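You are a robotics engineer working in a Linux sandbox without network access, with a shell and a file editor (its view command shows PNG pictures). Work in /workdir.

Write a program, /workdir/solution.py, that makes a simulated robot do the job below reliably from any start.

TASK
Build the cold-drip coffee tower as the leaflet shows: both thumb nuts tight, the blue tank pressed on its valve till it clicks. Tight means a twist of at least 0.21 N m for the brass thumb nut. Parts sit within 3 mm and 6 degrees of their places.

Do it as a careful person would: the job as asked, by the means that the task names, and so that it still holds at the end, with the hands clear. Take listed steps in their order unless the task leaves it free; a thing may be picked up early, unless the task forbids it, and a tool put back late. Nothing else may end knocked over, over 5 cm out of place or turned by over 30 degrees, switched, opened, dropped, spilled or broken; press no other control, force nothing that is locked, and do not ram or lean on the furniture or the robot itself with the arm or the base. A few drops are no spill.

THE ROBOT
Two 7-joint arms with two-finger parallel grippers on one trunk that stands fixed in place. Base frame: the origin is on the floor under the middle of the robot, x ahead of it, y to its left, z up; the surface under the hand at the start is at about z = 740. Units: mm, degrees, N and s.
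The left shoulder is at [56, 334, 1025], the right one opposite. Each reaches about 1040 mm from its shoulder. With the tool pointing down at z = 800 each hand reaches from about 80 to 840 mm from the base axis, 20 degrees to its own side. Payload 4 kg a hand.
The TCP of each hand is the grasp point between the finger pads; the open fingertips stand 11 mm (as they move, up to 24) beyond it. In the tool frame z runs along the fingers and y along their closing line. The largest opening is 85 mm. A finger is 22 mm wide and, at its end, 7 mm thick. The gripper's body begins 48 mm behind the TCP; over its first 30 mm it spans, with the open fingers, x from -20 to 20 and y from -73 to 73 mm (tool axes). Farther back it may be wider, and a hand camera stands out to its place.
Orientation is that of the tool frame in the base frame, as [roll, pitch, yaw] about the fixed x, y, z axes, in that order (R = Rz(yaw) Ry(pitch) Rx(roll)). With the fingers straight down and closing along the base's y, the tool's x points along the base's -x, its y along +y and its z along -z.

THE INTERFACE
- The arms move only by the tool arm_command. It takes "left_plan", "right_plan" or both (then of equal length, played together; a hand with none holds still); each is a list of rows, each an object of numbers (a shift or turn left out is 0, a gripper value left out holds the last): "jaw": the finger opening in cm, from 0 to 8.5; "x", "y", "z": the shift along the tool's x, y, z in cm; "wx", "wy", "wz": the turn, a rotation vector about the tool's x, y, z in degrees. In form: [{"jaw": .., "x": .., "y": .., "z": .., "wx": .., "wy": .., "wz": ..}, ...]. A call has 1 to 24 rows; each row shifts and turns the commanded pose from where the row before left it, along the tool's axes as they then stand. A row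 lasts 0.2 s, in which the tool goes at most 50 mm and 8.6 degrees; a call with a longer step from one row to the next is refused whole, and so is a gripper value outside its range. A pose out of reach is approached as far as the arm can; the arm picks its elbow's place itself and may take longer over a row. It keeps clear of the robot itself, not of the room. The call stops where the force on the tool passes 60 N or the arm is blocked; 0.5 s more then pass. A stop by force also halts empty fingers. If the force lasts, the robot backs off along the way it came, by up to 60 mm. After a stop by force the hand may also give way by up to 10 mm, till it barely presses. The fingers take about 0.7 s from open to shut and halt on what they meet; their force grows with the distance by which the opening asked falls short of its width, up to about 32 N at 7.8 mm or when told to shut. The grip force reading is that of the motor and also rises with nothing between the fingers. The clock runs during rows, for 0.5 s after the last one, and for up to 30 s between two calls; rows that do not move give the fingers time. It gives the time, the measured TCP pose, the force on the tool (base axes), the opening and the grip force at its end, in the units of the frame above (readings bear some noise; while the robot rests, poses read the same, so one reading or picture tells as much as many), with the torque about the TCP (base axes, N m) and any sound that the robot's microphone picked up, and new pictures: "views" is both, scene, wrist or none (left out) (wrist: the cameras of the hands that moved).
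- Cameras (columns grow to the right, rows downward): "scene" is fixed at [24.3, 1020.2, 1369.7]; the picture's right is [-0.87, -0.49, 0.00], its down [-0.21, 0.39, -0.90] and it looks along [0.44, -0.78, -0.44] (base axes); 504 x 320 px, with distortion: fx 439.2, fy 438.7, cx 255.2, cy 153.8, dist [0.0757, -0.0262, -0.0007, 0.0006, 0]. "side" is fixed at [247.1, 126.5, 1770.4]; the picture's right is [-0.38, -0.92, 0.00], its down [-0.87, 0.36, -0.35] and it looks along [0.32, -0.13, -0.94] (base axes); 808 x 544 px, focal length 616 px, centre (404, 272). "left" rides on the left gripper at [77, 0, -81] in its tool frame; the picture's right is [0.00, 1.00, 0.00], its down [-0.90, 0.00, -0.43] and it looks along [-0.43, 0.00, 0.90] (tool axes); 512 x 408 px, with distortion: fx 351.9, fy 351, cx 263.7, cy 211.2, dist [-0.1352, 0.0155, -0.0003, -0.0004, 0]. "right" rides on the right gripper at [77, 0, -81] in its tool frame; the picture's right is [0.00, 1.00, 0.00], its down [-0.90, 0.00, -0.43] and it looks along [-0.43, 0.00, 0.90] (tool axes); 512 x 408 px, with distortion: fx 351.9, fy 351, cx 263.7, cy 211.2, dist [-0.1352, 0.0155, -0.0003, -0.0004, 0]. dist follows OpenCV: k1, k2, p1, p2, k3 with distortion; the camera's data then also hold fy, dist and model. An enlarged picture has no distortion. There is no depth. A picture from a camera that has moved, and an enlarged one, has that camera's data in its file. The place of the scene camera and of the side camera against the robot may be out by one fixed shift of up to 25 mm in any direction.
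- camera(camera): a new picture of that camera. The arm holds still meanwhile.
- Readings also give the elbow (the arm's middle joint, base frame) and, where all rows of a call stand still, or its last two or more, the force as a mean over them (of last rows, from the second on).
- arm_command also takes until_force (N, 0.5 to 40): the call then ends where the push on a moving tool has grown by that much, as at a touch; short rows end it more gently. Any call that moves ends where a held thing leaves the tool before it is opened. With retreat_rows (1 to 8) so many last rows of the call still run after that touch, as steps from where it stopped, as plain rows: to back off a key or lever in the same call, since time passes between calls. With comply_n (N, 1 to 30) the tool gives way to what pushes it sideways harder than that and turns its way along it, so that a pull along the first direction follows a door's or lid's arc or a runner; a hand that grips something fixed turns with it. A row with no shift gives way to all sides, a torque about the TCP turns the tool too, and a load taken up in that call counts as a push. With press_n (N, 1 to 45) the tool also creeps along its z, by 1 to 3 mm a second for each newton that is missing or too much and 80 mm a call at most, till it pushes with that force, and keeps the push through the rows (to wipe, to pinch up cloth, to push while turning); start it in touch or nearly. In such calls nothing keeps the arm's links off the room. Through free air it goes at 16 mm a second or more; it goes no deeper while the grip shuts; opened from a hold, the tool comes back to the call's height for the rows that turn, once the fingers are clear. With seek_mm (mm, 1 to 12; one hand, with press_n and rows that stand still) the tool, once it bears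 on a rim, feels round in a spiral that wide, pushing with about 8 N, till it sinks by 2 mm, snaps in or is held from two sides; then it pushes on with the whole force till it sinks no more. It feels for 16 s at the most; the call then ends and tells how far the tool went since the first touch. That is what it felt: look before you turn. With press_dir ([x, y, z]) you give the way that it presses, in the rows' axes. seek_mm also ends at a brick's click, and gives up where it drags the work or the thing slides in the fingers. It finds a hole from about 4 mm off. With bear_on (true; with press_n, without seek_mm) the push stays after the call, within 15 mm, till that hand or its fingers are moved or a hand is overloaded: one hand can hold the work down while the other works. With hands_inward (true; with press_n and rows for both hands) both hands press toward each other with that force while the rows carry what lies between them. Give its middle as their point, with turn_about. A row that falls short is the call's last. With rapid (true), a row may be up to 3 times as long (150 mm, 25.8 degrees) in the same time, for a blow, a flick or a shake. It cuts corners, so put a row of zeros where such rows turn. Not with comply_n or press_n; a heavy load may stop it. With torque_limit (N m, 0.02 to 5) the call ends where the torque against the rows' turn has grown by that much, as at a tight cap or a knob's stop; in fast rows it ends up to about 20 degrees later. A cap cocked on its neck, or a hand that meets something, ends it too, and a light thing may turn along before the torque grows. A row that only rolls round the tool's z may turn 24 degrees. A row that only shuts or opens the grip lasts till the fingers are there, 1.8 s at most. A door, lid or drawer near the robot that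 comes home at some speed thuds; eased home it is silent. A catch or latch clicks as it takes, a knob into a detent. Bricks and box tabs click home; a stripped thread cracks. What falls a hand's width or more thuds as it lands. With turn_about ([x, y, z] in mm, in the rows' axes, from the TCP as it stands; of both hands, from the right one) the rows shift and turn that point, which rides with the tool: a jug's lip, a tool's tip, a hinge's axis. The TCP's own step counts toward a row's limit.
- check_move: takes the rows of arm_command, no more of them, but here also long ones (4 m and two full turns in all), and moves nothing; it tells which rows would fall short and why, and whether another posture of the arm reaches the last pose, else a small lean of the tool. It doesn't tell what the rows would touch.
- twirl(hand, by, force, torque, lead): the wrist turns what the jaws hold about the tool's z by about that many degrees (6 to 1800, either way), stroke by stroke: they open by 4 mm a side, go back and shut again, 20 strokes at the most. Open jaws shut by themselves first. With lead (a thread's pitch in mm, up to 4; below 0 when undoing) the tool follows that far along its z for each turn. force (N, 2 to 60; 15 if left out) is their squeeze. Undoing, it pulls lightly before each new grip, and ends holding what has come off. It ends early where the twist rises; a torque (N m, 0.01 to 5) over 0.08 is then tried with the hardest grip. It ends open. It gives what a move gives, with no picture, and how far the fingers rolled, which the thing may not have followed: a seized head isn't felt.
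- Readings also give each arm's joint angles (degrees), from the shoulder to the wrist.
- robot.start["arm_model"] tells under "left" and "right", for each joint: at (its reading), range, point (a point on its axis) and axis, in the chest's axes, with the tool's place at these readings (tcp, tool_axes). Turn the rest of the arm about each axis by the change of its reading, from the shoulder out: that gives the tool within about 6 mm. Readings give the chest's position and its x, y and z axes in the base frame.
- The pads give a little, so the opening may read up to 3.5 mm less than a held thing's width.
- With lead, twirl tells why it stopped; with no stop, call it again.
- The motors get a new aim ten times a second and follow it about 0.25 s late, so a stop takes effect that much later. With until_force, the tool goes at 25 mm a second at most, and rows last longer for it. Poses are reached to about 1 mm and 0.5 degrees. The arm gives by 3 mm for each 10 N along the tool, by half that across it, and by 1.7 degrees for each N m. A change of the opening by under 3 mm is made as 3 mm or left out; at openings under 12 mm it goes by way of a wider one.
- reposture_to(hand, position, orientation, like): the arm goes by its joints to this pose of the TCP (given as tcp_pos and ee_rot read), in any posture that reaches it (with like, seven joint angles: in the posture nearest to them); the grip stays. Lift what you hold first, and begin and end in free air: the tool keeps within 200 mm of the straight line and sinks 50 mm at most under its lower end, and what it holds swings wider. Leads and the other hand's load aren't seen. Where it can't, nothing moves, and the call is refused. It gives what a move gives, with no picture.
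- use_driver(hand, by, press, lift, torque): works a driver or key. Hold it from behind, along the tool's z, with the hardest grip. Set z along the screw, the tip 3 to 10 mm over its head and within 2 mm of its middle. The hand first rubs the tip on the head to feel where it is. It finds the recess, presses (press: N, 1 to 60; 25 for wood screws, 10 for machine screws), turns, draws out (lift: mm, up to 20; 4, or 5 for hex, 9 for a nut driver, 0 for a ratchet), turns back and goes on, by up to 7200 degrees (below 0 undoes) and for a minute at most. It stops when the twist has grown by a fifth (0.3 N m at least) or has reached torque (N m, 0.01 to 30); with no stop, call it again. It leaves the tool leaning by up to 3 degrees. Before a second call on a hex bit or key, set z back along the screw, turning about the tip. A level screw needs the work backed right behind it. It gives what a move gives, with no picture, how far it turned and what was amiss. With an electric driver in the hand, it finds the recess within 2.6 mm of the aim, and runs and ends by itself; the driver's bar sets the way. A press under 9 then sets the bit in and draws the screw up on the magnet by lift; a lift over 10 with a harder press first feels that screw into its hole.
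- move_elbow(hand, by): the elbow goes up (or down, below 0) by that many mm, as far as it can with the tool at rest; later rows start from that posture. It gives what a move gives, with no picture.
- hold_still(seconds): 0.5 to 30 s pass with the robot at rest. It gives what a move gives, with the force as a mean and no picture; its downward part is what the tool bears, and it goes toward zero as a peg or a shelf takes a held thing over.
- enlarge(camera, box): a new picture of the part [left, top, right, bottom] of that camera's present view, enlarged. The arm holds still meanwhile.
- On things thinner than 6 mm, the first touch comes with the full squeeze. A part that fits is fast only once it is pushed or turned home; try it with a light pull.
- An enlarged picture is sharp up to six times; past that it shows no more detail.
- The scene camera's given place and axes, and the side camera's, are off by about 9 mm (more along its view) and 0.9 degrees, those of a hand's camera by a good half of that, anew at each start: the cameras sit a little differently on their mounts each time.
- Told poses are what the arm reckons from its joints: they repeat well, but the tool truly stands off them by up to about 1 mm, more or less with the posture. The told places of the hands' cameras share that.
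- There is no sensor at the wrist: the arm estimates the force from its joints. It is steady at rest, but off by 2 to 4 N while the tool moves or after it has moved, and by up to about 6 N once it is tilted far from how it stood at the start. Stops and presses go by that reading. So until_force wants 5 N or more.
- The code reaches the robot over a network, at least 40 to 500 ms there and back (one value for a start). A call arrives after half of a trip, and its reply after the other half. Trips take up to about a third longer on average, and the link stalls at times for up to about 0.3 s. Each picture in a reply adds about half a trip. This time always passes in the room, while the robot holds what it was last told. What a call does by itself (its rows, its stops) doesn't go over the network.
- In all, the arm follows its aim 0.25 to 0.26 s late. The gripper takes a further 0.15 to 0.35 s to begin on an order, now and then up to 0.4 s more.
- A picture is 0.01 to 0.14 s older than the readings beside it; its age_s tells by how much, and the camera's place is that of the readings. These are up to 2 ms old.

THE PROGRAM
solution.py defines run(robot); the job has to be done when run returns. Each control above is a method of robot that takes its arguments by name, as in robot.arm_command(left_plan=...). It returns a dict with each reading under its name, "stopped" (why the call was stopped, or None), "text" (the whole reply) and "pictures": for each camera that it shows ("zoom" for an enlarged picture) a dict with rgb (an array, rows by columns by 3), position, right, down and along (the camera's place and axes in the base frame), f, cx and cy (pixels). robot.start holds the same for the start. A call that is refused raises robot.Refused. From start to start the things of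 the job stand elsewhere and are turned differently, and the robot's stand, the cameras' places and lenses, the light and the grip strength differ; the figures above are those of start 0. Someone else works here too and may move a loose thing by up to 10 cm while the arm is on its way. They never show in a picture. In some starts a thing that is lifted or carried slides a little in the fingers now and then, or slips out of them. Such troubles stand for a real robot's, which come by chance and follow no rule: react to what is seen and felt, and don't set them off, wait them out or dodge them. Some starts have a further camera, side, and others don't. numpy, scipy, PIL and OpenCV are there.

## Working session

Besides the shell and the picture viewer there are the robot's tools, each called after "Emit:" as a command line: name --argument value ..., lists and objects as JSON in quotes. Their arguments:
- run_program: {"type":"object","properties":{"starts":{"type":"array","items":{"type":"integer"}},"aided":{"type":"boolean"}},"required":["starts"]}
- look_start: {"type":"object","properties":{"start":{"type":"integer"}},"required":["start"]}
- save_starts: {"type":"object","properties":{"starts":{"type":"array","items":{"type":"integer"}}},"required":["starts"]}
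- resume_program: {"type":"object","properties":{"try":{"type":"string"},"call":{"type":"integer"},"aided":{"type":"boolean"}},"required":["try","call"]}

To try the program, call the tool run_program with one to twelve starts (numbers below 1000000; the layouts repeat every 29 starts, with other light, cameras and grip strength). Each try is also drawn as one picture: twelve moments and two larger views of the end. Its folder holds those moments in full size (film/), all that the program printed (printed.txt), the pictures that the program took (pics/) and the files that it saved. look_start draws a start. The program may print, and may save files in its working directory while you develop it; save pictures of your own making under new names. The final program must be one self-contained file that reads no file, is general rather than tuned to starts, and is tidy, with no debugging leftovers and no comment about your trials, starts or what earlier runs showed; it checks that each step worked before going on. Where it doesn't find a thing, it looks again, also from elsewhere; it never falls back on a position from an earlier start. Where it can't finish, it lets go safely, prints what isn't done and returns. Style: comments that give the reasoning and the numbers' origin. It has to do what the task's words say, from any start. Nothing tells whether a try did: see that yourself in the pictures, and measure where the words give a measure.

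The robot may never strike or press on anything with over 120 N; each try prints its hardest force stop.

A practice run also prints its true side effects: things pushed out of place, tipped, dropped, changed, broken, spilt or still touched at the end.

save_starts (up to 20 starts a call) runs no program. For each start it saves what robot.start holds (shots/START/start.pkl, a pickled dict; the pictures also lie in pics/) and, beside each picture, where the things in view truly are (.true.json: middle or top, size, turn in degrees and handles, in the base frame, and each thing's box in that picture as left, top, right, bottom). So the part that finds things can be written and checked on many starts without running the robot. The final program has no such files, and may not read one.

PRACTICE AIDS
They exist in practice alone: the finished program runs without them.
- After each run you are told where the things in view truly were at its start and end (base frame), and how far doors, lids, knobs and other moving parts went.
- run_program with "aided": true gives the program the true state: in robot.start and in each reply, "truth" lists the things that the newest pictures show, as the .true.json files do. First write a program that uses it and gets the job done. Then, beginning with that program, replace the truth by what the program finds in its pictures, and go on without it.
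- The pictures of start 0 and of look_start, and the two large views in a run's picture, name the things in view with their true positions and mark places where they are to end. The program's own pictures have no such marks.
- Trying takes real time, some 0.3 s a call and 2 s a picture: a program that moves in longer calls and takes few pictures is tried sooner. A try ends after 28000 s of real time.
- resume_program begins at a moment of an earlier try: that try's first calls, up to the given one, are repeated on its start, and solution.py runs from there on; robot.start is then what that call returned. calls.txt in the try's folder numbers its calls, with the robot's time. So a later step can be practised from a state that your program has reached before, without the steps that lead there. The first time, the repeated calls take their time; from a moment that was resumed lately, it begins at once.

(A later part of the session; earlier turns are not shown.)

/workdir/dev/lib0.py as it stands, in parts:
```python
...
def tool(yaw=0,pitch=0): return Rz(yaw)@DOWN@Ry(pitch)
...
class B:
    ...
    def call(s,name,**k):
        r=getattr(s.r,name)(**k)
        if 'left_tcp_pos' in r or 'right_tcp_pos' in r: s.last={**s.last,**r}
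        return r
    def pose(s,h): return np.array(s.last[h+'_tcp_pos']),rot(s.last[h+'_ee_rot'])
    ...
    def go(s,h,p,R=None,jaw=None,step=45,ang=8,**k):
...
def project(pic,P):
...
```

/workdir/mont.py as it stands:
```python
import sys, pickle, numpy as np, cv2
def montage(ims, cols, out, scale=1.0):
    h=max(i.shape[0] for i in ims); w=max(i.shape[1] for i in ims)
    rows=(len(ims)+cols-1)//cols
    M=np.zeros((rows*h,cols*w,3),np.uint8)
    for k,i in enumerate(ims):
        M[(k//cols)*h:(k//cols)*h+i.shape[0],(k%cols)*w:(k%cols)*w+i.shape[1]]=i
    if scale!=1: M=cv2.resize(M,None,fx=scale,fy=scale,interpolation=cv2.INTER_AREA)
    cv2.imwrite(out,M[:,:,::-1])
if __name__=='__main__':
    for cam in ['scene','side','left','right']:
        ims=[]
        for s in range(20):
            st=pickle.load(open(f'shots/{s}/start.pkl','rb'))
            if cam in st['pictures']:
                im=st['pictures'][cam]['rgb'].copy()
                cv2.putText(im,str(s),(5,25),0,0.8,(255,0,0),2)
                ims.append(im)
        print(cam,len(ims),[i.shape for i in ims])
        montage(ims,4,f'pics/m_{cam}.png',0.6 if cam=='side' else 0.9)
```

```bash
cd /workdir && cat > dev/e2.py <<'EOF'
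def run(robot):
    b=B(robot)
    pic=robot.start['pictures']['scene']
    P=np.array([400,330,960.])
    d=P-pic['position']; az=np.degrees(np.arctan2(d[1],d[0]))
    print(az,project(pic,P+[0,0,90]))
    out=[]
    def shot(dz=90,w=110):
        u=project(pic,P+[0,0,dz])[0]
        r=b.call('enlarge',camera='scene',box=[int(max(0,u[0]-w*1.575)),int(max(0,u[1]-w)),int(min(504,u[0]+w*1.575)),int(min(320,u[1]+w))])
        out.append((b.pose('left'),b.last['left_width'],r['pictures']['zoom']))
    b.go('right',[350,-450,1100],tool(-60))
    b.go('left',[400,330,1050],tool(0))
    b.go('left',P,tool(az+90))
    shot(); shot(20,50); shot(120,50)
    b.go('left',P,tool(az+180))
    shot()
    for j in (85,57,28,10):
        b.go('left',P,tool(az+180),jaw=j); b.call('hold_still',seconds=1)
        shot(40,65)
    pickle.dump(out,open('out.pkl','wb'))
EOF
cat dev/lib0.py dev/e2.py > solution.py
```

```text
(no output)
```

Emit:
run_program --starts '[3]'

```text
start 3: the program ran to its end; ended at 24 s after 20 calls; force stops 0; side effects: none; picture: runs/004_start3/film.png
truly, at the start (base frame, mm): tower base middle [695.0, 56.0, 849.0], turned -100.0 degrees; clear carafe middle [519.0, 274.0, 770.0], turned 103.0 degrees; black funnel middle [530.0, 402.0, 748.0], turned -78.0 degrees; dark shelf board middle [674.0, 449.0, 746.0], turned -104.0 degrees; amber grounds cup middle [511.0, 88.0, 767.0], turned -23.0 degrees; mesh filter middle [821.0, 296.0, 761.0], turned -82.0 degrees; white drip spreader middle [673.0, 246.0, 747.0], turned -157.0 degrees; pale shelf board middle [562.0, -76.0, 746.0], turned -98.0 degrees; steel drip valve middle [773.0, -309.0, 761.0], turned 127.0 degrees; wooden tank lid middle [687.0, -231.0, 752.0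], turned 29.0 degrees; brass thumb nut middle [603.0, -246.0, 747.0], turned 35.0 degrees; brass thumb nut middle [485.0, -34.0, 747.0], turned 82.0 degrees; blue water tank middle [719.0, -121.0, 773.0], turned -32.0 degrees
truly, at the end (base frame, mm): tower base middle [695.0, 56.0, 849.0], turned -100.0 degrees; clear carafe middle [519.0, 274.0, 770.0], turned 103.0 degrees; black funnel middle [530.0, 402.0, 748.0], turned -78.0 degrees; dark shelf board middle [674.0, 449.0, 746.0], turned -104.0 degrees; amber grounds cup middle [511.0, 88.0, 767.0], turned -23.0 degrees; mesh filter middle [821.0, 296.0, 761.0], turned -82.0 degrees; white drip spreader middle [673.0, 246.0, 747.0], turned -157.0 degrees; pale shelf board middle [562.0, -76.0, 746.0], turned -98.0 degrees; steel drip valve middle [773.0, -309.0, 761.0], turned 127.0 degrees; wooden tank lid middle [687.0, -231.0, 752.0], turned 29.0 degrees; brass thumb nut middle [603.0, -246.0, 747.0], turned 35.0 degrees; brass thumb nut middle [485.0, -34.0, 747.0], turned 82.0 degrees; blue water tank middle [719.0, -121.0, 773.0], turned -32.0 degrees
-41.60141236670432 [[266.52504704  48.65461456]]
right go [ 350. -450. 1100.] err [-0.5  0.   0.4] [ 0.1  -0.17 -0.1 ] F [-2.1, 1.0, -1.3] t 2.4 [-34.3, 0.4, -11.4, 96.1, -0.1, 83.4, 142.9]
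left go [ 400.  330. 1050.] err [-0.6  0.1  0. ] [-0.2 -0.3 -0. ] F [0.6, -0.7, -0.9] t 3.8 [-28.6, 6.5, -31.4, 100.0, 3.3, 74.2, 176.5]
left go [400. 330. 960.] err [ 0.2  0.3 -0.2] [-0.08  0.21 -0.1 ] F [0.6, 0.0, 0.2] t 6.0 [-23.8, 12.5, -28.1, 111.3, 6.8, 58.0, 124.3]
left go [400. 330. 960.] err [ 0.   0.2 -0.6] [0.27 0.16 0.4 ] F [0.7, 0.1, -0.3] t 10.2 [-11.5, 11.1, -13.5, 111.8, 3.3, 57.6, 37.7]
left go [400. 330. 960.] err [0.  0.3 0.8] [-0.13 -0.29 -0.3 ] F [-0.6, -0.8, -1.8] t 11.5 [-11.9, 10.7, -13.6, 112.1, 2.9, 57.3, 38.9]
left go [400. 330. 960.] err [ 0.2  0.2 -0.5] [ 0.27  0.16 -0.3 ] F [0.1, -1.3, 0.0] t 15.0 [-11.6, 11.1, -13.6, 111.9, 3.3, 57.6, 38.3]
left go [400. 330. 960.] err [-0.3 -0.5  0.4] [-0.22  0.06  0.2 ] F [0.2, -0.3, -0.4] t 18.5 [-11.9, 11.0, -13.5, 111.9, 2.7, 57.6, 38.5]
left go [400. 330. 960.] err [0.3 0.2 0.2] [-0.22  0.06  0.2 ] F [-0.4, -0.1, -0.6] t 22.1 [-11.9, 11.0, -13.5, 111.8, 2.8, 57.6, 38.6]
```

```bash
cd /workdir && python3 - <<'EOF'
import sys; sys.path.insert(0,'dev')
from lib0 import *
import cv2
from mont import montage
out=pickle.load(open('runs/004_start3/out.pkl','rb'))
ims=[]
for k,((p,R),w,pic) in enumerate(out):
    im=cv2.resize(pic['rgb'],None,fx=1.6,fy=1.6,interpolation=cv2.INTER_CUBIC)
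    im=(255*(im/255.)**0.6).astype(np.uint8)
    ax=0 if k<3 else 1
    def pr(a,z):
        v=np.zeros(3);v[ax]=a;v[2]=z
        return tuple(int(t) for t in project(pic,p+R@v)[0]*1.6)
    for a in range(-120,121,20):
        cv2.line(im,pr(a,40),pr(a,-240),(255,0,0) if a==0 else (0,200,0),1)
        cv2.putText(im,str(a),(pr(a,-100)[0]-10,im.shape[0]-5),0,0.35,(255,0,0))
    for z in range(40,-241,-20):
        cv2.line(im,pr(-120,z),pr(120,z),(255,0,0) if z==0 else (0,200,0),1)
        cv2.putText(im,str(z),(2,pr(0,z)[1]),0,0.4,(255,0,0))
    cv2.putText(im,f'w={w}',(40,20),0,0.6,(255,0,0))
    ims.append(im)
montage([ims[i] for i in (0,1,3,4,5,6)],2,'pics/a.png')
EOF
```

```text
(no output)
```

View /workdir/pics/a.png

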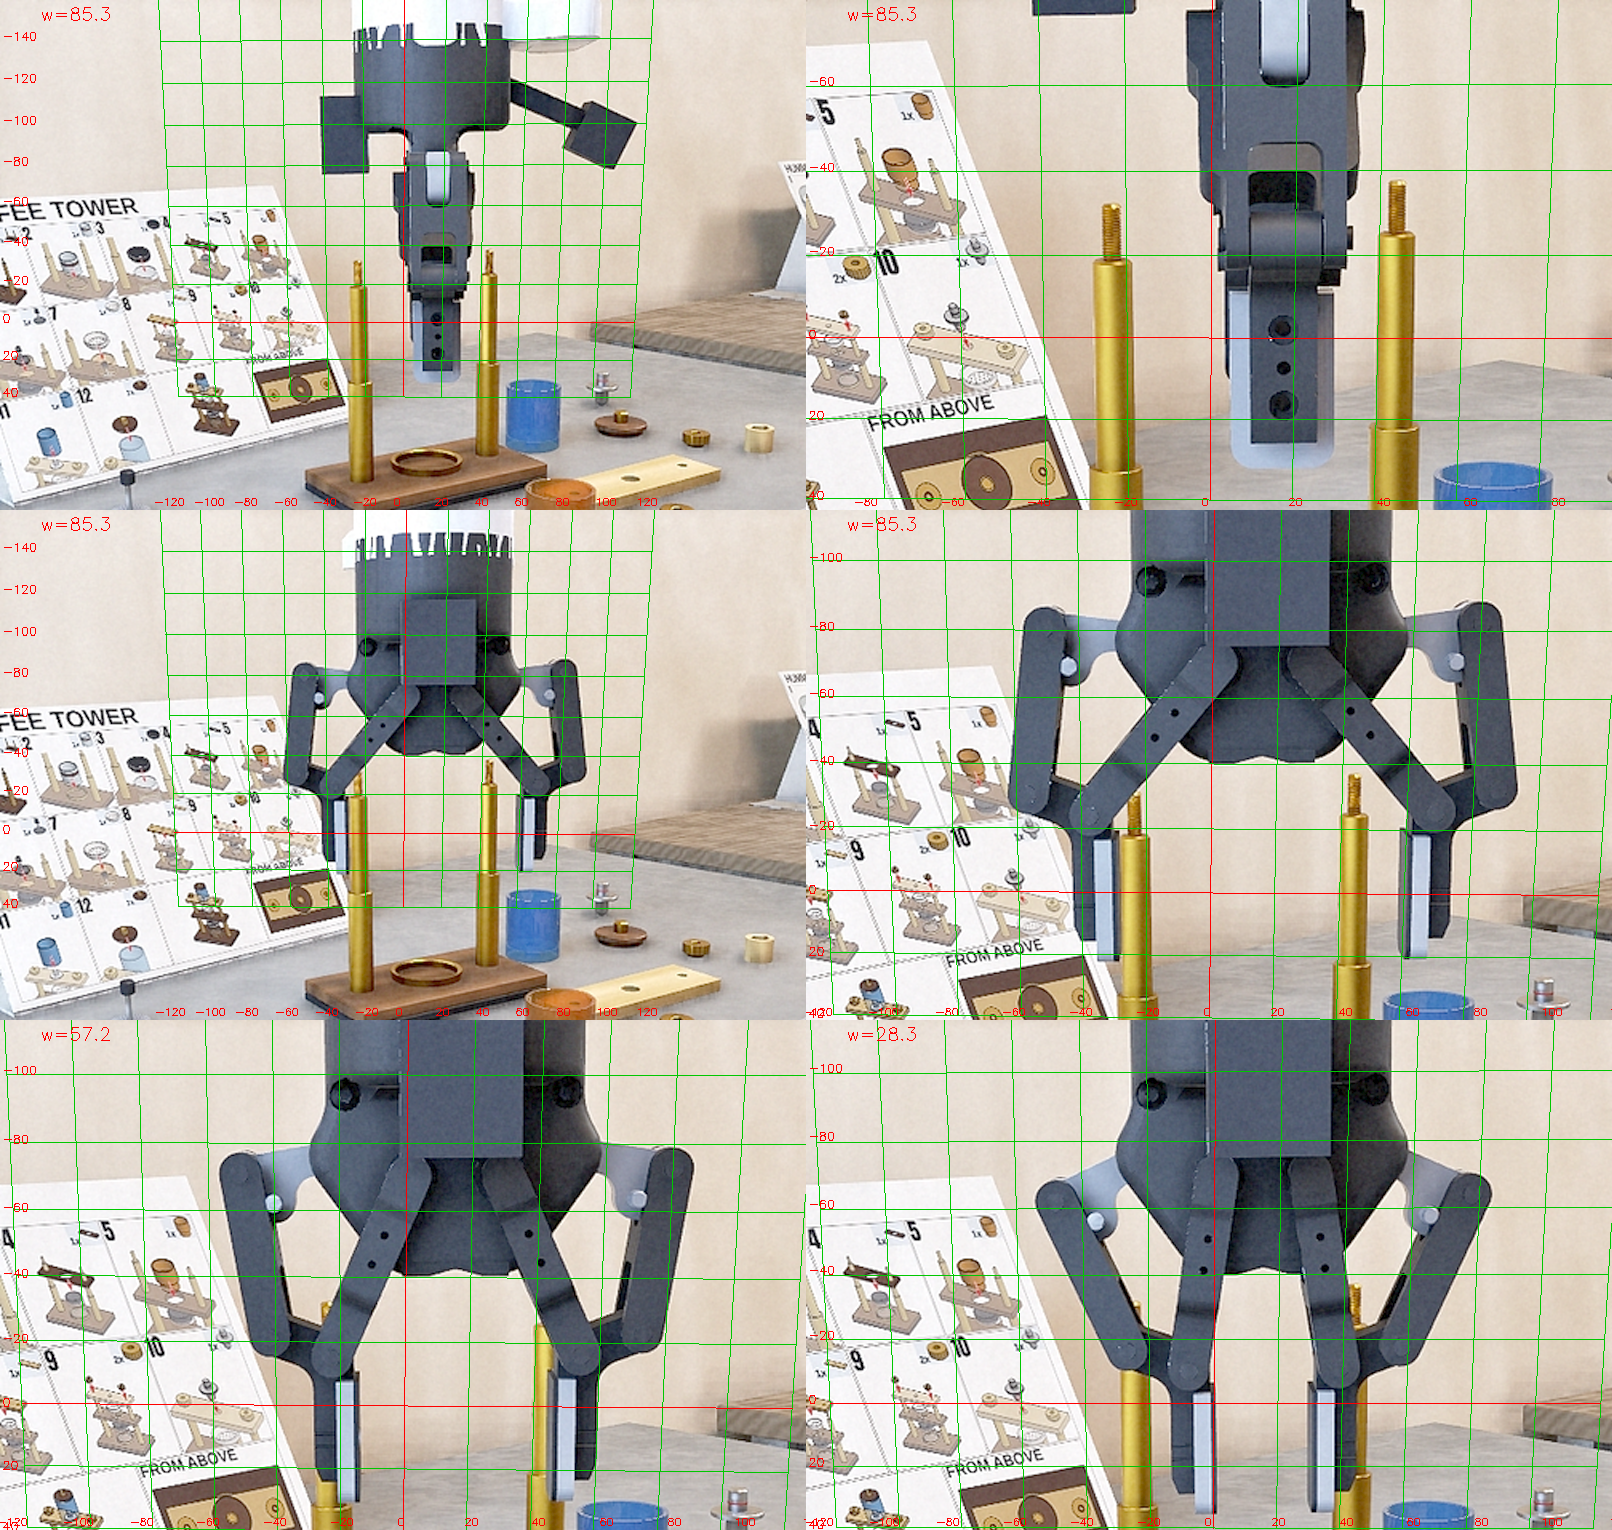

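```bash
cd /workdir && cat > dev/lib1.py <<'EOF'
import numpy as np, pickle, time
from scipy.spatial.transform import Rotation as Rot
def rot(rpy): return Rot.from_euler('xyz',rpy,degrees=True).as_matrix()
def Rz(a): return Rot.from_euler('z',a,degrees=True).as_matrix()
def Ry(a): return Rot.from_euler('y',a,degrees=True).as_matrix()
def Rx(a): return Rot.from_euler('x',a,degrees=True).as_matrix()
DOWN=np.diag([1.,-1,-1])
def tool(az=0,pitch=0): return Rz(az)@DOWN@Ry(pitch)
def wrap(a): return (a+180)%360-180
SH={'left':np.array([56,334,1025.]),'right':np.array([56,-334,1025.])}
def outward(h,p): return np.degrees(np.arctan2(p[1]-SH[h][1],p[0]-SH[h][0]))+(-12 if h=='left' else 12)
def tip(w): return float(np.interp(w,[0,10,28,40,57,70,85],[24.3,24.3,23.5,22.3,19.5,16,11]))
def project(pic,P):
    P=np.atleast_2d(P)-pic['position']
    x=P@np.array(pic['right']);y=P@np.array(pic['down']);z=P@np.array(pic['along'])
    x,y=x/z,y/z
    if 'dist' in pic:
        k1,k2,p1,p2,k3=pic['dist']; r2=x*x+y*y; g=1+k1*r2+k2*r2**2+k3*r2**3
        x,y=x*g+2*p1*x*y+p2*(r2+2*x*x),y*g+p1*(r2+2*y*y)+2*p2*x*y
    return np.stack([pic['f']*x+pic['cx'],pic.get('fy',pic['f'])*y+pic['cy']],1)
class B:
    def __init__(s,robot):
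        s.r=robot; s.last=robot.start; s.out=[]; s.T={}
        s.note(robot.start)
    def note(s,r):
        k=0
        for t in r.get('truth',[]):
            n=t['name']
            if 'nut' in n:
                old=[m for m in ('nut0','nut1') if m in s.T]
                if len(old)<2: n='nut%d'%len(old)
                else: n=min(old,key=lambda m:np.linalg.norm(np.array(s.T[m]['centre'])-t['centre']))
            else: n={'dark shelf board':'dark','pale shelf board':'pale'}.get(n,n.split()[-1])
            s.T[n]=t
    def call(s,name,**k):
        r=getattr(s.r,name)(**k)
        if 'left_tcp_pos' in r: s.last={**s.last,**r}
        s.note(r)
        return r
    def pose(s,h): return np.array(s.last[h+'_tcp_pos']),rot(s.last[h+'_ee_rot'])
    def azp(s,h):
        p,R=s.pose(h); az=np.degrees(np.arctan2(R[0,1],-R[1,1]))
        L=(Rz(az)@DOWN).T@R; pitch=np.degrees(np.arctan2(L[0,2],L[2,2]))
        phi=-s.last[h+'_joint angles'][6]*(1 if h=='left' else -1)
        o=outward(h,p)+phi
        return o+wrap(az-o),pitch
    def rows(s,h,p1,az1,pi1,step=45,ang=8):
        p0,R0=s.pose(h); az0,pi0=s.azp(h)
        if az1 is None: az1=az0
        else:
            o=outward(h,p1); az1=o+wrap(az1-o)
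        if pi1 is None: pi1=pi0
        n=int(max(1,np.ceil(np.linalg.norm(p1-p0)/step),np.ceil(np.hypot(az1-az0,pi1-pi0)/ang)))
        out=[];p,R=p0,R0
        for i in range(1,n+1):
            t=i/n; pn=p0+(p1-p0)*t; Rn=tool(az0+(az1-az0)*t,pi0+(pi1-pi0)*t)
            d=R.T@(pn-p)/10; w=Rot.from_matrix(R.T@Rn).as_rotvec(degrees=True)
            out.append(dict(zip(['x','y','z','wx','wy','wz'],map(float,[*d,*w])))); p,R=pn,Rn
        return out,R
    def go(s,h,p,az=None,pitch=None,jaw=None,step=45,ang=8,q=False,**k):
        p=np.array(p,float)
        rows,R=s.rows(h,p,az,pitch,step,ang)
        if jaw is not None: rows[0]['jaw']=jaw/10
        while rows:
            r=s.call('arm_command',**{h+'_plan':rows[:24]},**k); rows=rows[24:]
            if r['stopped']: print('STOP',r['stopped']); break
        p1,R1=s.pose(h)
        if not q: print(h,'go',p.round(1),'err',(p1-p).round(1),Rot.from_matrix(R1@R.T).as_rotvec(degrees=True).round(2),'F',r[h+'_contact_force'],'t',r['time'],'w',r[h+'_width'],r[h+'_joint angles'],s.sound(r))
        return r
    def sound(s,r): return [l for l in r['text'].split('\n') if not l.startswith(('left_','right_','time','chest','left joints','right joints'))]
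    def jaw(s,h,w):
        r=s.call('arm_command',**{h+'_plan':[dict(jaw=w/10)]})
        print(h,'jaw',w,'->',r[h+'_width'],r[h+'_finger_force'],'F',r[h+'_contact_force'],r[h+'_tcp_pos'],'t',r['time'],s.sound(r)); return r
    def campic(s,cam):
        if cam in ('scene','side'): return s.r.start['pictures'][cam]
        p,R=s.pose(cam); pic=dict(s.r.start['pictures'][cam])
        p0,R0=np.array(s.r.start[cam+'_tcp_pos']),rot(s.r.start[cam+'_ee_rot'])
        M=R@R0.T
        pic['position']=p+M@(pic['position']-p0)
        for k in ('right','down','along'): pic[k]=M@pic[k]
        return pic
    def zoom(s,cam,P,half,tag=''):
        pic=s.campic(cam); H,W=pic['rgb'].shape[:2]
        u=project(pic,np.array(P,float))[0]; d=(np.array(P)-pic['position'])@pic['along']
        hh=min(H/2,max(H/12,half*pic['f']/d)); hw=hh*W/H
        u=np.clip(u,[hw,hh],[W-hw,H-hh])
        r=s.call('enlarge',camera=cam,box=[float(u[0]-hw),float(u[1]-hh),float(u[0]+hw),float(u[1]+hh)])
        s.out.append(dict(tag=tag,cam=cam,pic=r['pictures']['zoom'],left=s.pose('left'),right=s.pose('right'),wl=s.last['left_width'],wr=s.last['right_width'],T=dict(s.T)))
        return r
    def save(s): pickle.dump(s.out,open('out.pkl','wb'))
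EOF
cat > dev/e3.py <<'EOF'
def run(robot):
    b=B(robot)
    sc=robot.start['pictures']['scene']['position']
    h='left' if sc[1]>0 else 'right'; o='right' if h=='left' else 'left'; sg=1 if h=='left' else -1
    b.go(o,[330,-sg*520,1100],90*sg)
    b.go(h,[450,sg*300,1080],-90*sg)
    for d in ([0.03]*6+[-0.03]*6+[0.1]*3+[-0.1]*3+[0.3,-0.3,0.3,-0.3] if h=='left' else []):
        r=b.call('arm_command',**{h+'_plan':[dict(x=d)]}); print(d,r[h+'_tcp_pos'],r[h+'_ee_rot'],r[h+'_contact_force'])
    pic=robot.start['pictures']['scene']
    a=pic['along'].copy(); a[2]=0; a/=np.linalg.norm(a)
    S=sc+a*480; S[2]=sc[2]-110
    vaz=np.degrees(np.arctan2(a[1],a[0]))
    names=['carafe','funnel','cup','spreader','dark'] if h=='left' else ['tank','lid','valve','nut0','nut1','pale']
    G=dict(carafe=(57,40),funnel=(57,3),cup=(54,38),spreader=(56,3),dark=(58,2),tank=(57,45),lid=(14,14),valve=(14,30),nut0=(28,3),nut1=(28,3),pale=(58,2),filter=(12,30))
    for n in names:
        t=b.T[n]; c=np.array(t['centre']); w,zt=G[n]
        az=outward(h,c)
        bc=np.array(b.T['base']['centre'])
        if np.linalg.norm((bc-c)[:2])<220: az=np.degrees(np.arctan2(*(c-bc)[1::-1]))
        if n in('dark','pale'): az=t['yaw']; az+=180*(abs(wrap(az-outward(h,c)))>90)
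        if abs(wrap(az-outward(h,c)))>140: az=outward(h,c)+140*np.sign(wrap(az-outward(h,c)))
        print('=====',n)
        b.go(h,[c[0],c[1],1000],az,0,jaw=min(85,w+20))
        b.go(h,[c[0],c[1],860])
        b.zoom(h,c,45 if 'nut' not in n else 25,n+' top')
        z=740+zt+tip(w)
        b.go(h,[c[0],c[1],z],step=25)
        b.jaw(h,w-10)
        b.zoom(h,c,50,n+' gripped')
        b.go(h,[c[0],c[1],1040])
        b.call('hold_still',seconds=1); print(b.last[h+'_mean force'])
        dz=z-c[2]
        b.go(h,[S[0],S[1],1040],vaz,0)
        b.go(h,S+[0,0,dz],vaz,0)
        b.zoom('scene',S,48,n+' side')
        b.go(h,S+[0,0,dz],vaz,-15)
        b.zoom('scene',S,48,n+' side')
        b.go(h,S+[0,0,dz],vaz+180 if abs(wrap(vaz+180-outward(h,S)))<150 else vaz+90,0)
        b.go(h,[S[0],S[1],1040],az,0)
        b.go(h,[c[0],c[1],1040],az,0)
        b.go(h,[c[0],c[1],z+10]); b.go(h,[c[0],c[1],z],step=5)
        b.jaw(h,min(85,w+14))
        b.go(h,[c[0],c[1],1040])
        b.save()
EOF
cat dev/lib1.py dev/e3.py > solution.py
```

```text
(no output)
```

Emit:
run_program --starts '[3,11]' --aided true

```text
start 3: the program ran to its end; ended at 224 s after 126 calls; force stops 0; side effects: none; picture: runs/005_start3/film.png
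truly, at the start (base frame, mm): tower base middle [695.0, 56.0, 849.0], turned -100.0 degrees; clear carafe middle [519.0, 274.0, 770.0], turned 103.0 degrees; black funnel middle [530.0, 402.0, 748.0], turned -78.0 degrees; dark shelf board middle [674.0, 449.0, 746.0], turned -104.0 degrees; amber grounds cup middle [511.0, 88.0, 767.0], turned -23.0 degrees; mesh filter middle [821.0, 296.0, 761.0], turned -82.0 degrees; white drip spreader middle [673.0, 246.0, 747.0], turned -157.0 degrees; pale shelf board middle [562.0, -76.0, 746.0], turned -98.0 degrees; steel drip valve middle [773.0, -309.0, 761.0], turned 127.0 degrees; wooden tank lid middle [687.0, -231.0, 752.0], turned 29.0 degrees; brass thumb nut middle [603.0, -246.0, 747.0], turned 35.0 degrees; brass thumb nut middle [485.0, -34.0, 747.0], turned 82.0 degrees; blue water tank middle [719.0, -121.0, 773.0], turned -32.0 degrees
truly, at the end (base frame, mm): tower base middle [695.0, 56.0, 849.0], turned -100.0 degrees; clear carafe middle [518.0, 275.0, 770.0], turned 103.0 degrees; black funnel middle [531.0, 402.0, 748.0], turned -79.0 degrees; dark shelf board middle [674.0, 449.0, 746.0], turned -104.0 degrees; amber grounds cup middle [511.0, 89.0, 767.0], turned -23.0 degrees; mesh filter middle [821.0, 296.0, 761.0], turned -82.0 degrees; white drip spreader middle [673.0, 246.0, 748.0], turned -158.0 degrees; pale shelf board middle [562.0, -76.0, 746.0], turned -98.0 degrees; steel drip valve middle [773.0, -309.0, 761.0], turned 127.0 degrees; wooden tank lid middle [687.0, -231.0, 752.0], turned 29.0 degrees; brass thumb nut middle [603.0, -246.0, 747.0], turned 35.0 degrees; brass thumb nut middle [485.0, -34.0, 747.0], turned 82.0 degrees; blue water tank middle [719.0, -121.0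, 773.0], turned -32.0 degrees
673.  246.  762.7] err [0.  0.4 0.2] [-0.  0. -0.] F [-0.3, 0.7, 0.8] t 183.8 w 55.6 [4.4, 58.5, -6.9, 65.4, 6.9, 56.5, -108.6] []
left jaw 70 -> 70.5 0.1 F [-0.3, 0.7, 1.0] [673.0, 246.3, 763.0] t 185.1 []
left go [ 673.  246. 1040.] err [ 0.8  0.6 -0.4] [-0.   0.   0.1] F [0.1, -0.4, -1.0] t 187.3 w 70.5 [5.1, 47.3, -8.4, 36.2, 6.1, 96.8, -106.8] []
===== dark
left go [ 674.  449. 1000.] err [ 1.4 -0.6  0.6] [ 0.12  0.07 -0.2 ] F [-0.7, 0.2, -1.7] t 189.9 w 78.5 [-15.1, 48.8, -12.9, 41.0, 9.8, 91.1, -69.1] []
left go [674. 449. 860.] err [-0.8 -0.8 -0.5] [0.05 0.19 0.  ] F [1.0, 0.0, -0.4] t 191.6 w 78.5 [-15.8, 52.8, -11.3, 58.8, 9.8, 69.3, -70.4] []
left go [674.  449.  761.2] err [ 0.3  0.2 -0. ] [-0.34 -0.12 -0.  ] F [0.4, -0.2, -0.6] t 194.2 w 78.5 [-16.3, 59.9, -11.4, 63.4, 11.4, 57.7, -71.4] []
left jaw 48 -> 58.0 26.9 F [-1.4, -0.2, -0.6] [674.2, 449.1, 761.1] t 195.8 []
left go [ 674.  449. 1040.] err [-0.3 -1.2 -0.5] [ 0.22  0.05 -0.1 ] F [0.4, 0.6, -1.9] t 198.2 w 58.0 [-14.2, 48.9, -11.7, 33.2, 8.9, 98.5, -68.0] []
[-0.06, 0.2, -1.04]
left go [ 368.1  374.4 1040. ] err [ 0.   0.  -1.7] [ 0.09 -0.21  0.07] F [0.4, -0.2, -1.3] t 203.7 w 58.0 [-45.5, 3.3, -38.9, 105.5, 2.2, 71.8, 46.1] []
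left go [368.1 374.4 959.3] err [-0.4 -0.1  1.5] [ 0.08 -0.06  0.07] F [-0.6, 1.3, -0.9] t 204.8 w 58.0 [-45.6, 10.0, -42.5, 115.7, 8.1, 57.1, 39.3] []
left go [368.1 374.4 959.3] err [-0.2 -0.1 -1. ] [-0.28 -0.03 -0.08] F [0.0, 0.9, -1.0] t 206.3 w 58.0 [-30.3, 19.4, -40.2, 107.8, 20.8, 71.7, 21.6] []
left go [368.1 374.4 959.3] err [ 0.1  0.  -0.7] [-0.03  0.42 -0.23] F [-0.4, -0.5, -0.9] t 212.0 w 58.0 [-17.2, 7.5, -9.8, 116.3, 1.6, 56.8, -133.0] []
left go [ 368.1  374.4 1040. ] err [-0.7 -0.1  0.2] [ 0.36 -0.19  0.1 ] F [0.4, 0.3, -2.7] t 214.3 w 58.0 [-20.1, 1.8, -12.3, 106.0, 0.8, 72.1, -68.6] []
left go [ 674.  449. 1040.] err [1.3 0.3 0. ] [-0.34 -0.12  0.1 ] F [-0.3, -1.1, -0.4] t 216.8 w 58.0 [-14.3, 49.1, -11.1, 32.7, 8.1, 98.6, -67.9] []
left go [674.  449.  771.2] err [-2.2 -0.4 -0.7] [-0.1   0.02 -0.1 ] F [-1.0, 0.6, -1.2] t 218.9 w 58.0 [-15.0, 58.7, -8.2, 63.5, 7.8, 58.5, -69.4] []
left go [674.  449.  761.2] err [0.8 0.4 0.6] [-0. -0.  0.] F [-0.4, 0.8, -0.1] t 220.0 w 58.0 [-14.9, 59.8, -8.1, 62.8, 7.8, 58.1, -69.4] []
left jaw 72 -> 72.0 0.1 F [-0.5, 0.9, 0.6] [674.7, 449.4, 762.0] t 221.3 []
left go [ 674.  449. 1040.] err [ 0.2 -1.2  0.1] [-0.02 -0.1   0.1 ] F [0.1, -0.1, -0.6] t 223.6 w 72.0 [-13.0, 48.7, -6.6, 33.0, 4.6, 98.5, -66.8] []

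start 11: the program ran to its end; ended at 216 s after 123 calls; force stops 0; side effects: none; picture: runs/005_start11/film.png
truly, at the start (base frame, mm): tower base middle [492.0, -81.0, 849.0], turned 84.0 degrees; clear carafe middle [504.0, 176.0, 770.0], turned -69.0 degrees; black funnel middle [500.0, 72.0, 748.0], turned 9.0 degrees; dark shelf board middle [669.0, 83.0, 746.0], turned 142.0 degrees; amber grounds cup middle [534.0, 277.0, 767.0], turned -123.0 degrees; mesh filter middle [709.0, -85.0, 761.0], turned -129.0 degrees; white drip spreader middle [666.0, 222.0, 747.0], turned -68.0 degrees; pale shelf board middle [692.0, -194.0, 746.0], turned 15.0 degrees; steel drip valve middle [521.0, -490.0, 761.0], turned 44.0 degrees; wooden tank lid middle [536.0, -249.0, 752.0], turned -157.0 degrees; brass thumb nut middle [554.0, -339.0, 747.0], turned 128.0 degrees; brass thumb nut middle [678.0, -378.0, 747.0], turned 52.0 degrees; blue water tank middle [834.0, -299.0, 773.0], turned -169.0 degrees
truly, at the end (base frame, mm): tower base middle [492.0, -81.0, 849.0], turned 84.0 degrees; clear carafe middle [504.0, 176.0, 770.0], turned -69.0 degrees; black funnel middle [500.0, 72.0, 748.0], turned 9.0 degrees; dark shelf board middle [669.0, 83.0, 746.0], turned 142.0 degrees; amber grounds cup middle [534.0, 277.0, 767.0], turned -123.0 degrees; mesh filter middle [709.0, -85.0, 761.0], turned -129.0 degrees; white drip spreader middle [666.0, 222.0, 747.0], turned -68.0 degrees; pale shelf board middle [693.0, -195.0, 746.0], turned 15.0 degrees; steel drip valve middle [521.0, -490.0, 761.0], turned 45.0 degrees; wooden tank lid middle [537.0, -248.0, 752.0], turned -157.0 degrees; brass thumb nut middle [555.0, -339.0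, 747.0], turned 129.0 degrees; brass thumb nut middle [678.0, -378.0, 747.0], turned 53.0 degrees; blue water tank middle [834.0, -299.0, 773.0], turned -169.0 degrees; leaflet middle [921.0, 22.0, 873.0], turned -95.0 degrees
0.  0.3] [-0.2  -0.03 -0.  ] F [0.4, 0.3, 0.0] t 177.2 w 27.3 [6.9, 59.3, 24.9, 66.0, -24.6, 59.5, 27.6] []
right jaw 42 -> 42.5 0.0 F [0.0, 0.3, 0.3] [678.0, -378.1, 766.8] t 178.4 []
right go [ 678. -378. 1040.] err [ 0.6 -0.2 -0.6] [ 0.23 -0.17  0.  ] F [0.9, -0.2, 0.6] t 181.1 w 42.5 [3.4, 47.5, 27.0, 37.1, -20.1, 98.0, 20.7] []
===== pale
right go [ 692. -194. 1000.] err [-0.5 -1.4  0.4] [-0.05  0.19 -0.2 ] F [0.8, -1.6, 0.1] t 183.4 w 78.4 [18.9, 53.0, 26.8, 33.0, -21.2, 96.8, 10.3] []
right go [ 692. -194.  860.] err [-0.1  1.   0.8] [ 0.  0. -0.] F [0.3, -0.5, 0.6] t 185.6 w 78.4 [22.1, 56.8, 26.5, 52.2, -22.7, 75.3, 14.1] []
right go [ 692.  -194.   761.2] err [ 0.4  0.  -0.4] [0. 0. 0.] F [0.0, -0.1, 0.5] t 187.1 w 78.4 [21.6, 63.3, 24.0, 57.2, -23.9, 64.0, 15.6] []
right jaw 48 -> 58.0 32.8 F [-0.4, -1.0, -0.5] [691.9, -193.9, 760.6] t 188.4 []
right go [ 692. -194. 1040.] err [-0.5  0.1  0.2] [ 0.  0. -0.] F [0.0, -1.1, -1.5] t 190.6 w 58.0 [16.3, 55.0, 25.2, 20.4, -21.3, 106.6, 7.4] []
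[-0.33, -1.24, -0.36]
right go [ 381.5 -419.  1040. ] err [-0.3 -0.6 -1.4] [ 0.1  -0.41  0.09] F [2.2, -1.6, -2.4] t 194.8 w 58.0 [8.0, 4.1, 26.0, 104.1, -2.2, 71.9, 77.3] []
right go [ 381.5 -419.   984.5] err [ 0.1 -0.2  0.2] [-0.1   0.41  0.09] F [-0.8, -0.9, -0.9] t 195.8 w 58.0 [6.9, 7.9, 25.7, 110.7, -3.6, 62.5, 78.9] []
right go [ 381.5 -419.   984.5] err [-0.1  0.5  0.4] [ 0.17 -0.1  -0.11] F [-1.6, -0.9, -2.3] t 197.1 w 58.0 [15.9, 12.3, 23.5, 107.5, 9.4, 67.6, 61.9] []
right go [ 381.5 -419.   984.5] err [-0.1  0.2  0.2] [-0.03  0.14  0.29] F [-0.1, -0.1, -1.0] t 202.3 w 58.0 [36.2, 11.1, 61.3, 111.7, -10.9, 63.4, -91.5] []
right go [ 381.5 -419.  1040. ] err [ 0.  -0.1  1.1] [ 0.03 -0.1  -0.3 ] F [0.4, -0.1, -1.8] t 206.5 w 58.0 [21.6, 4.5, 40.9, 103.9, -3.1, 72.7, 34.7] []
right go [ 692. -194. 1040.] err [ 0.3  0.2 -1.4] [-0.27  0.24  0.  ] F [1.1, -0.8, -0.4] t 209.1 w 58.0 [17.7, 55.3, 32.7, 20.8, -27.4, 106.8, 9.0] []
right go [ 692.  -194.   771.2] err [0.1 1.5 0.2] [ 0.34 -0.12  0.1 ] F [-0.3, -1.6, -1.5] t 211.1 w 58.0 [23.9, 63.2, 29.8, 57.3, -29.4, 66.1, 18.6] []
right go [ 692.  -194.   761.2] err [ 0.5 -0.5 -0. ] [-0.22  0.04 -0.1 ] F [0.3, -0.6, -0.3] t 212.3 w 58.0 [23.9, 64.1, 29.8, 57.4, -29.3, 65.2, 18.5] []
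right jaw 72 -> 72.5 0.1 F [0.0, -0.2, -0.4] [692.4, -194.5, 761.3] t 213.4 []
right go [ 692. -194. 1040.] err [-0.1 -0.4  0.3] [ 0.03 -0.1  -0.1 ] F [0.8, -0.2, 0.4] t 215.6 w 72.5 [17.7, 55.0, 32.7, 21.4, -27.5, 106.5, 9.1] []
```

```bash
cd /workdir; head -26 runs/005_start3/printed.txt | cut -c1-120; grep -h -E "jaw|=====" runs/005_start3/printed.txt runs/005_start11/printed.txt | cut -c1-60 | grep -v "0.[0-9] F"; python3 - <<'EOF'
import sys; sys.path.insert(0,'dev')
from lib1 import *
import cv2
from mont import montage
for r in ('005_start3','005_start11'):
    out=pickle.load(open(f'runs/{r}/out.pkl','rb'))
    ims=[]
    for k,o in enumerate(out):
        if k%4==3: continue
        im=o['pic']['rgb'].copy(); cv2.putText(im,o['tag'],(3,14),0,0.5,(255,0,0)); ims.append(im)
    ims=[ims[i] for j in range(3) for i in range(j,len(ims),3)]
    montage(ims,len(ims)//3,f'pics/{r}.png',0.7)
EOF
```

```text
right go [ 330. -520. 1100.] err [-0.7 -0.9  0.2] [ 0.3 -0.1 -0.2] F [1.7, 0.7, -0.6] t 3.1 w 85.3 [-38.8, 2.6, -3.2, 93
left go [ 450.  300. 1080.] err [0.2 0.1 0.1] [-0.1 -0.3 -0.1] F [0.3, -0.4, -1.2] t 6.2 w 85.3 [-9.2, 11.7, -16.8, 87.6
0.03 [450.2, 300.1, 1080.1] [-179.7, 0.0, -90.3] [0.3, -0.5, -1.3]
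0.03 [450.2, 300.1, 1080.1] [-179.7, 0.0, -90.3] [0.3, -0.3, -1.3]
0.03 [450.5, 298.6, 1080.3] [-179.7, 0.0, -90.3] [-0.1, 0.7, -1.4]
0.03 [450.5, 298.8, 1080.2] [-179.7, 0.0, -90.3] [-0.1, 0.8, -1.4]
0.03 [450.5, 298.8, 1080.3] [-179.7, 0.0, -90.3] [-0.2, 0.9, -1.4]
0.03 [450.5, 298.8, 1080.2] [-179.7, 0.0, -90.3] [-0.1, 1.0, -1.4]
-0.03 [450.5, 298.8, 1080.2] [-179.7, 0.0, -90.3] [-0.1, 1.0, -1.5]
-0.03 [450.5, 298.8, 1080.2] [-179.7, 0.0, -90.3] [-0.1, 0.8, -1.5]
-0.03 [450.5, 298.8, 1080.2] [-179.7, 0.0, -90.3] [-0.1, 0.9, -1.5]
-0.03 [450.5, 298.8, 1080.2] [-179.7, 0.0, -90.3] [-0.2, 0.9, -1.4]
-0.03 [450.2, 300.0, 1079.9] [-179.7, 0.0, -90.3] [0.2, -0.2, -1.4]
-0.03 [450.2, 299.9, 1080.0] [-179.7, 0.0, -90.3] [0.2, -0.1, -1.4]
0.1 [450.5, 298.3, 1080.1] [-179.7, 0.0, -90.3] [0.0, 0.8, -1.4]
0.1 [450.5, 298.5, 1080.0] [-179.7, 0.0, -90.3] [0.0, 1.0, -1.4]
0.1 [450.6, 297.1, 1080.2] [-179.7, 0.0, -90.3] [0.2, 0.6, -0.9]
-0.1 [450.5, 297.3, 1080.1] [-179.7, 0.0, -90.3] [0.2, 0.8, -0.9]
-0.1 [450.3, 298.7, 1080.0] [-179.7, 0.0, -90.3] [-0.1, -0.3, -0.4]
-0.1 [450.2, 300.2, 1080.2] [-179.7, 0.0, -90.3] [0.1, -0.6, -0.4]
0.3 [450.5, 297.2, 1080.5] [-179.7, 0.0, -90.4] [0.0, 1.0, -1.1]
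-0.3 [450.3, 300.5, 1079.8] [-179.7, 0.0, -90.3] [0.2, -0.2, -1.1]
0.3 [450.5, 297.1, 1080.3] [-179.7, 0.0, -90.3] [0.0, 1.0, -1.2]
-0.3 [450.5, 300.1, 1080.3] [-179.7, 0.0, -90.3] [0.0, -0.6, -0.9]
===== carafe
left go [ 519.  274. 1000.] err [ 0.1  0.4 -0.5] [0.16 0.47 0.38] F [0.0, 0.0, -0.3] t 29.3 w 77.2 [4.0, 23.6, -4.2, 85.
===== carafe
left jaw 47 -> 55.9 24.7 F [0.2, 0.2, 1.1] [520.1, 273.7, 80
===== funnel
left jaw 47 -> 56.4 31.2 F [0.2, 1.1, -0.2] [530.0, 401.8, 7
===== cup
left jaw 44 -> 54.1 26.5 F [0.4, -0.2, 1.0] [511.6, 87.6, 79
===== spreader
left jaw 46 -> 55.6 25.6 F [-0.3, 0.2, -1.1] [672.6, 246.1, 
===== dark
left jaw 48 -> 58.0 26.9 F [-1.4, -0.2, -0.6] [674.2, 449.1,
===== tank
===== lid
right jaw 4 -> 15.5 34.9 F [-0.5, -1.0, -0.6] [535.9, -249.6
===== valve
right jaw 4 -> 13.9 32.9 F [-0.3, -0.5, 0.3] [521.2, -490.3,
===== nut0
right jaw 18 -> 27.9 32.0 F [0.2, 0.2, -0.5] [553.6, -339.1,
===== nut1
right jaw 18 -> 27.3 29.1 F [-0.5, -0.1, 0.5] [677.9, -378.3
===== pale
right jaw 48 -> 58.0 32.8 F [-0.4, -1.0, -0.5] [691.9, -193.
```

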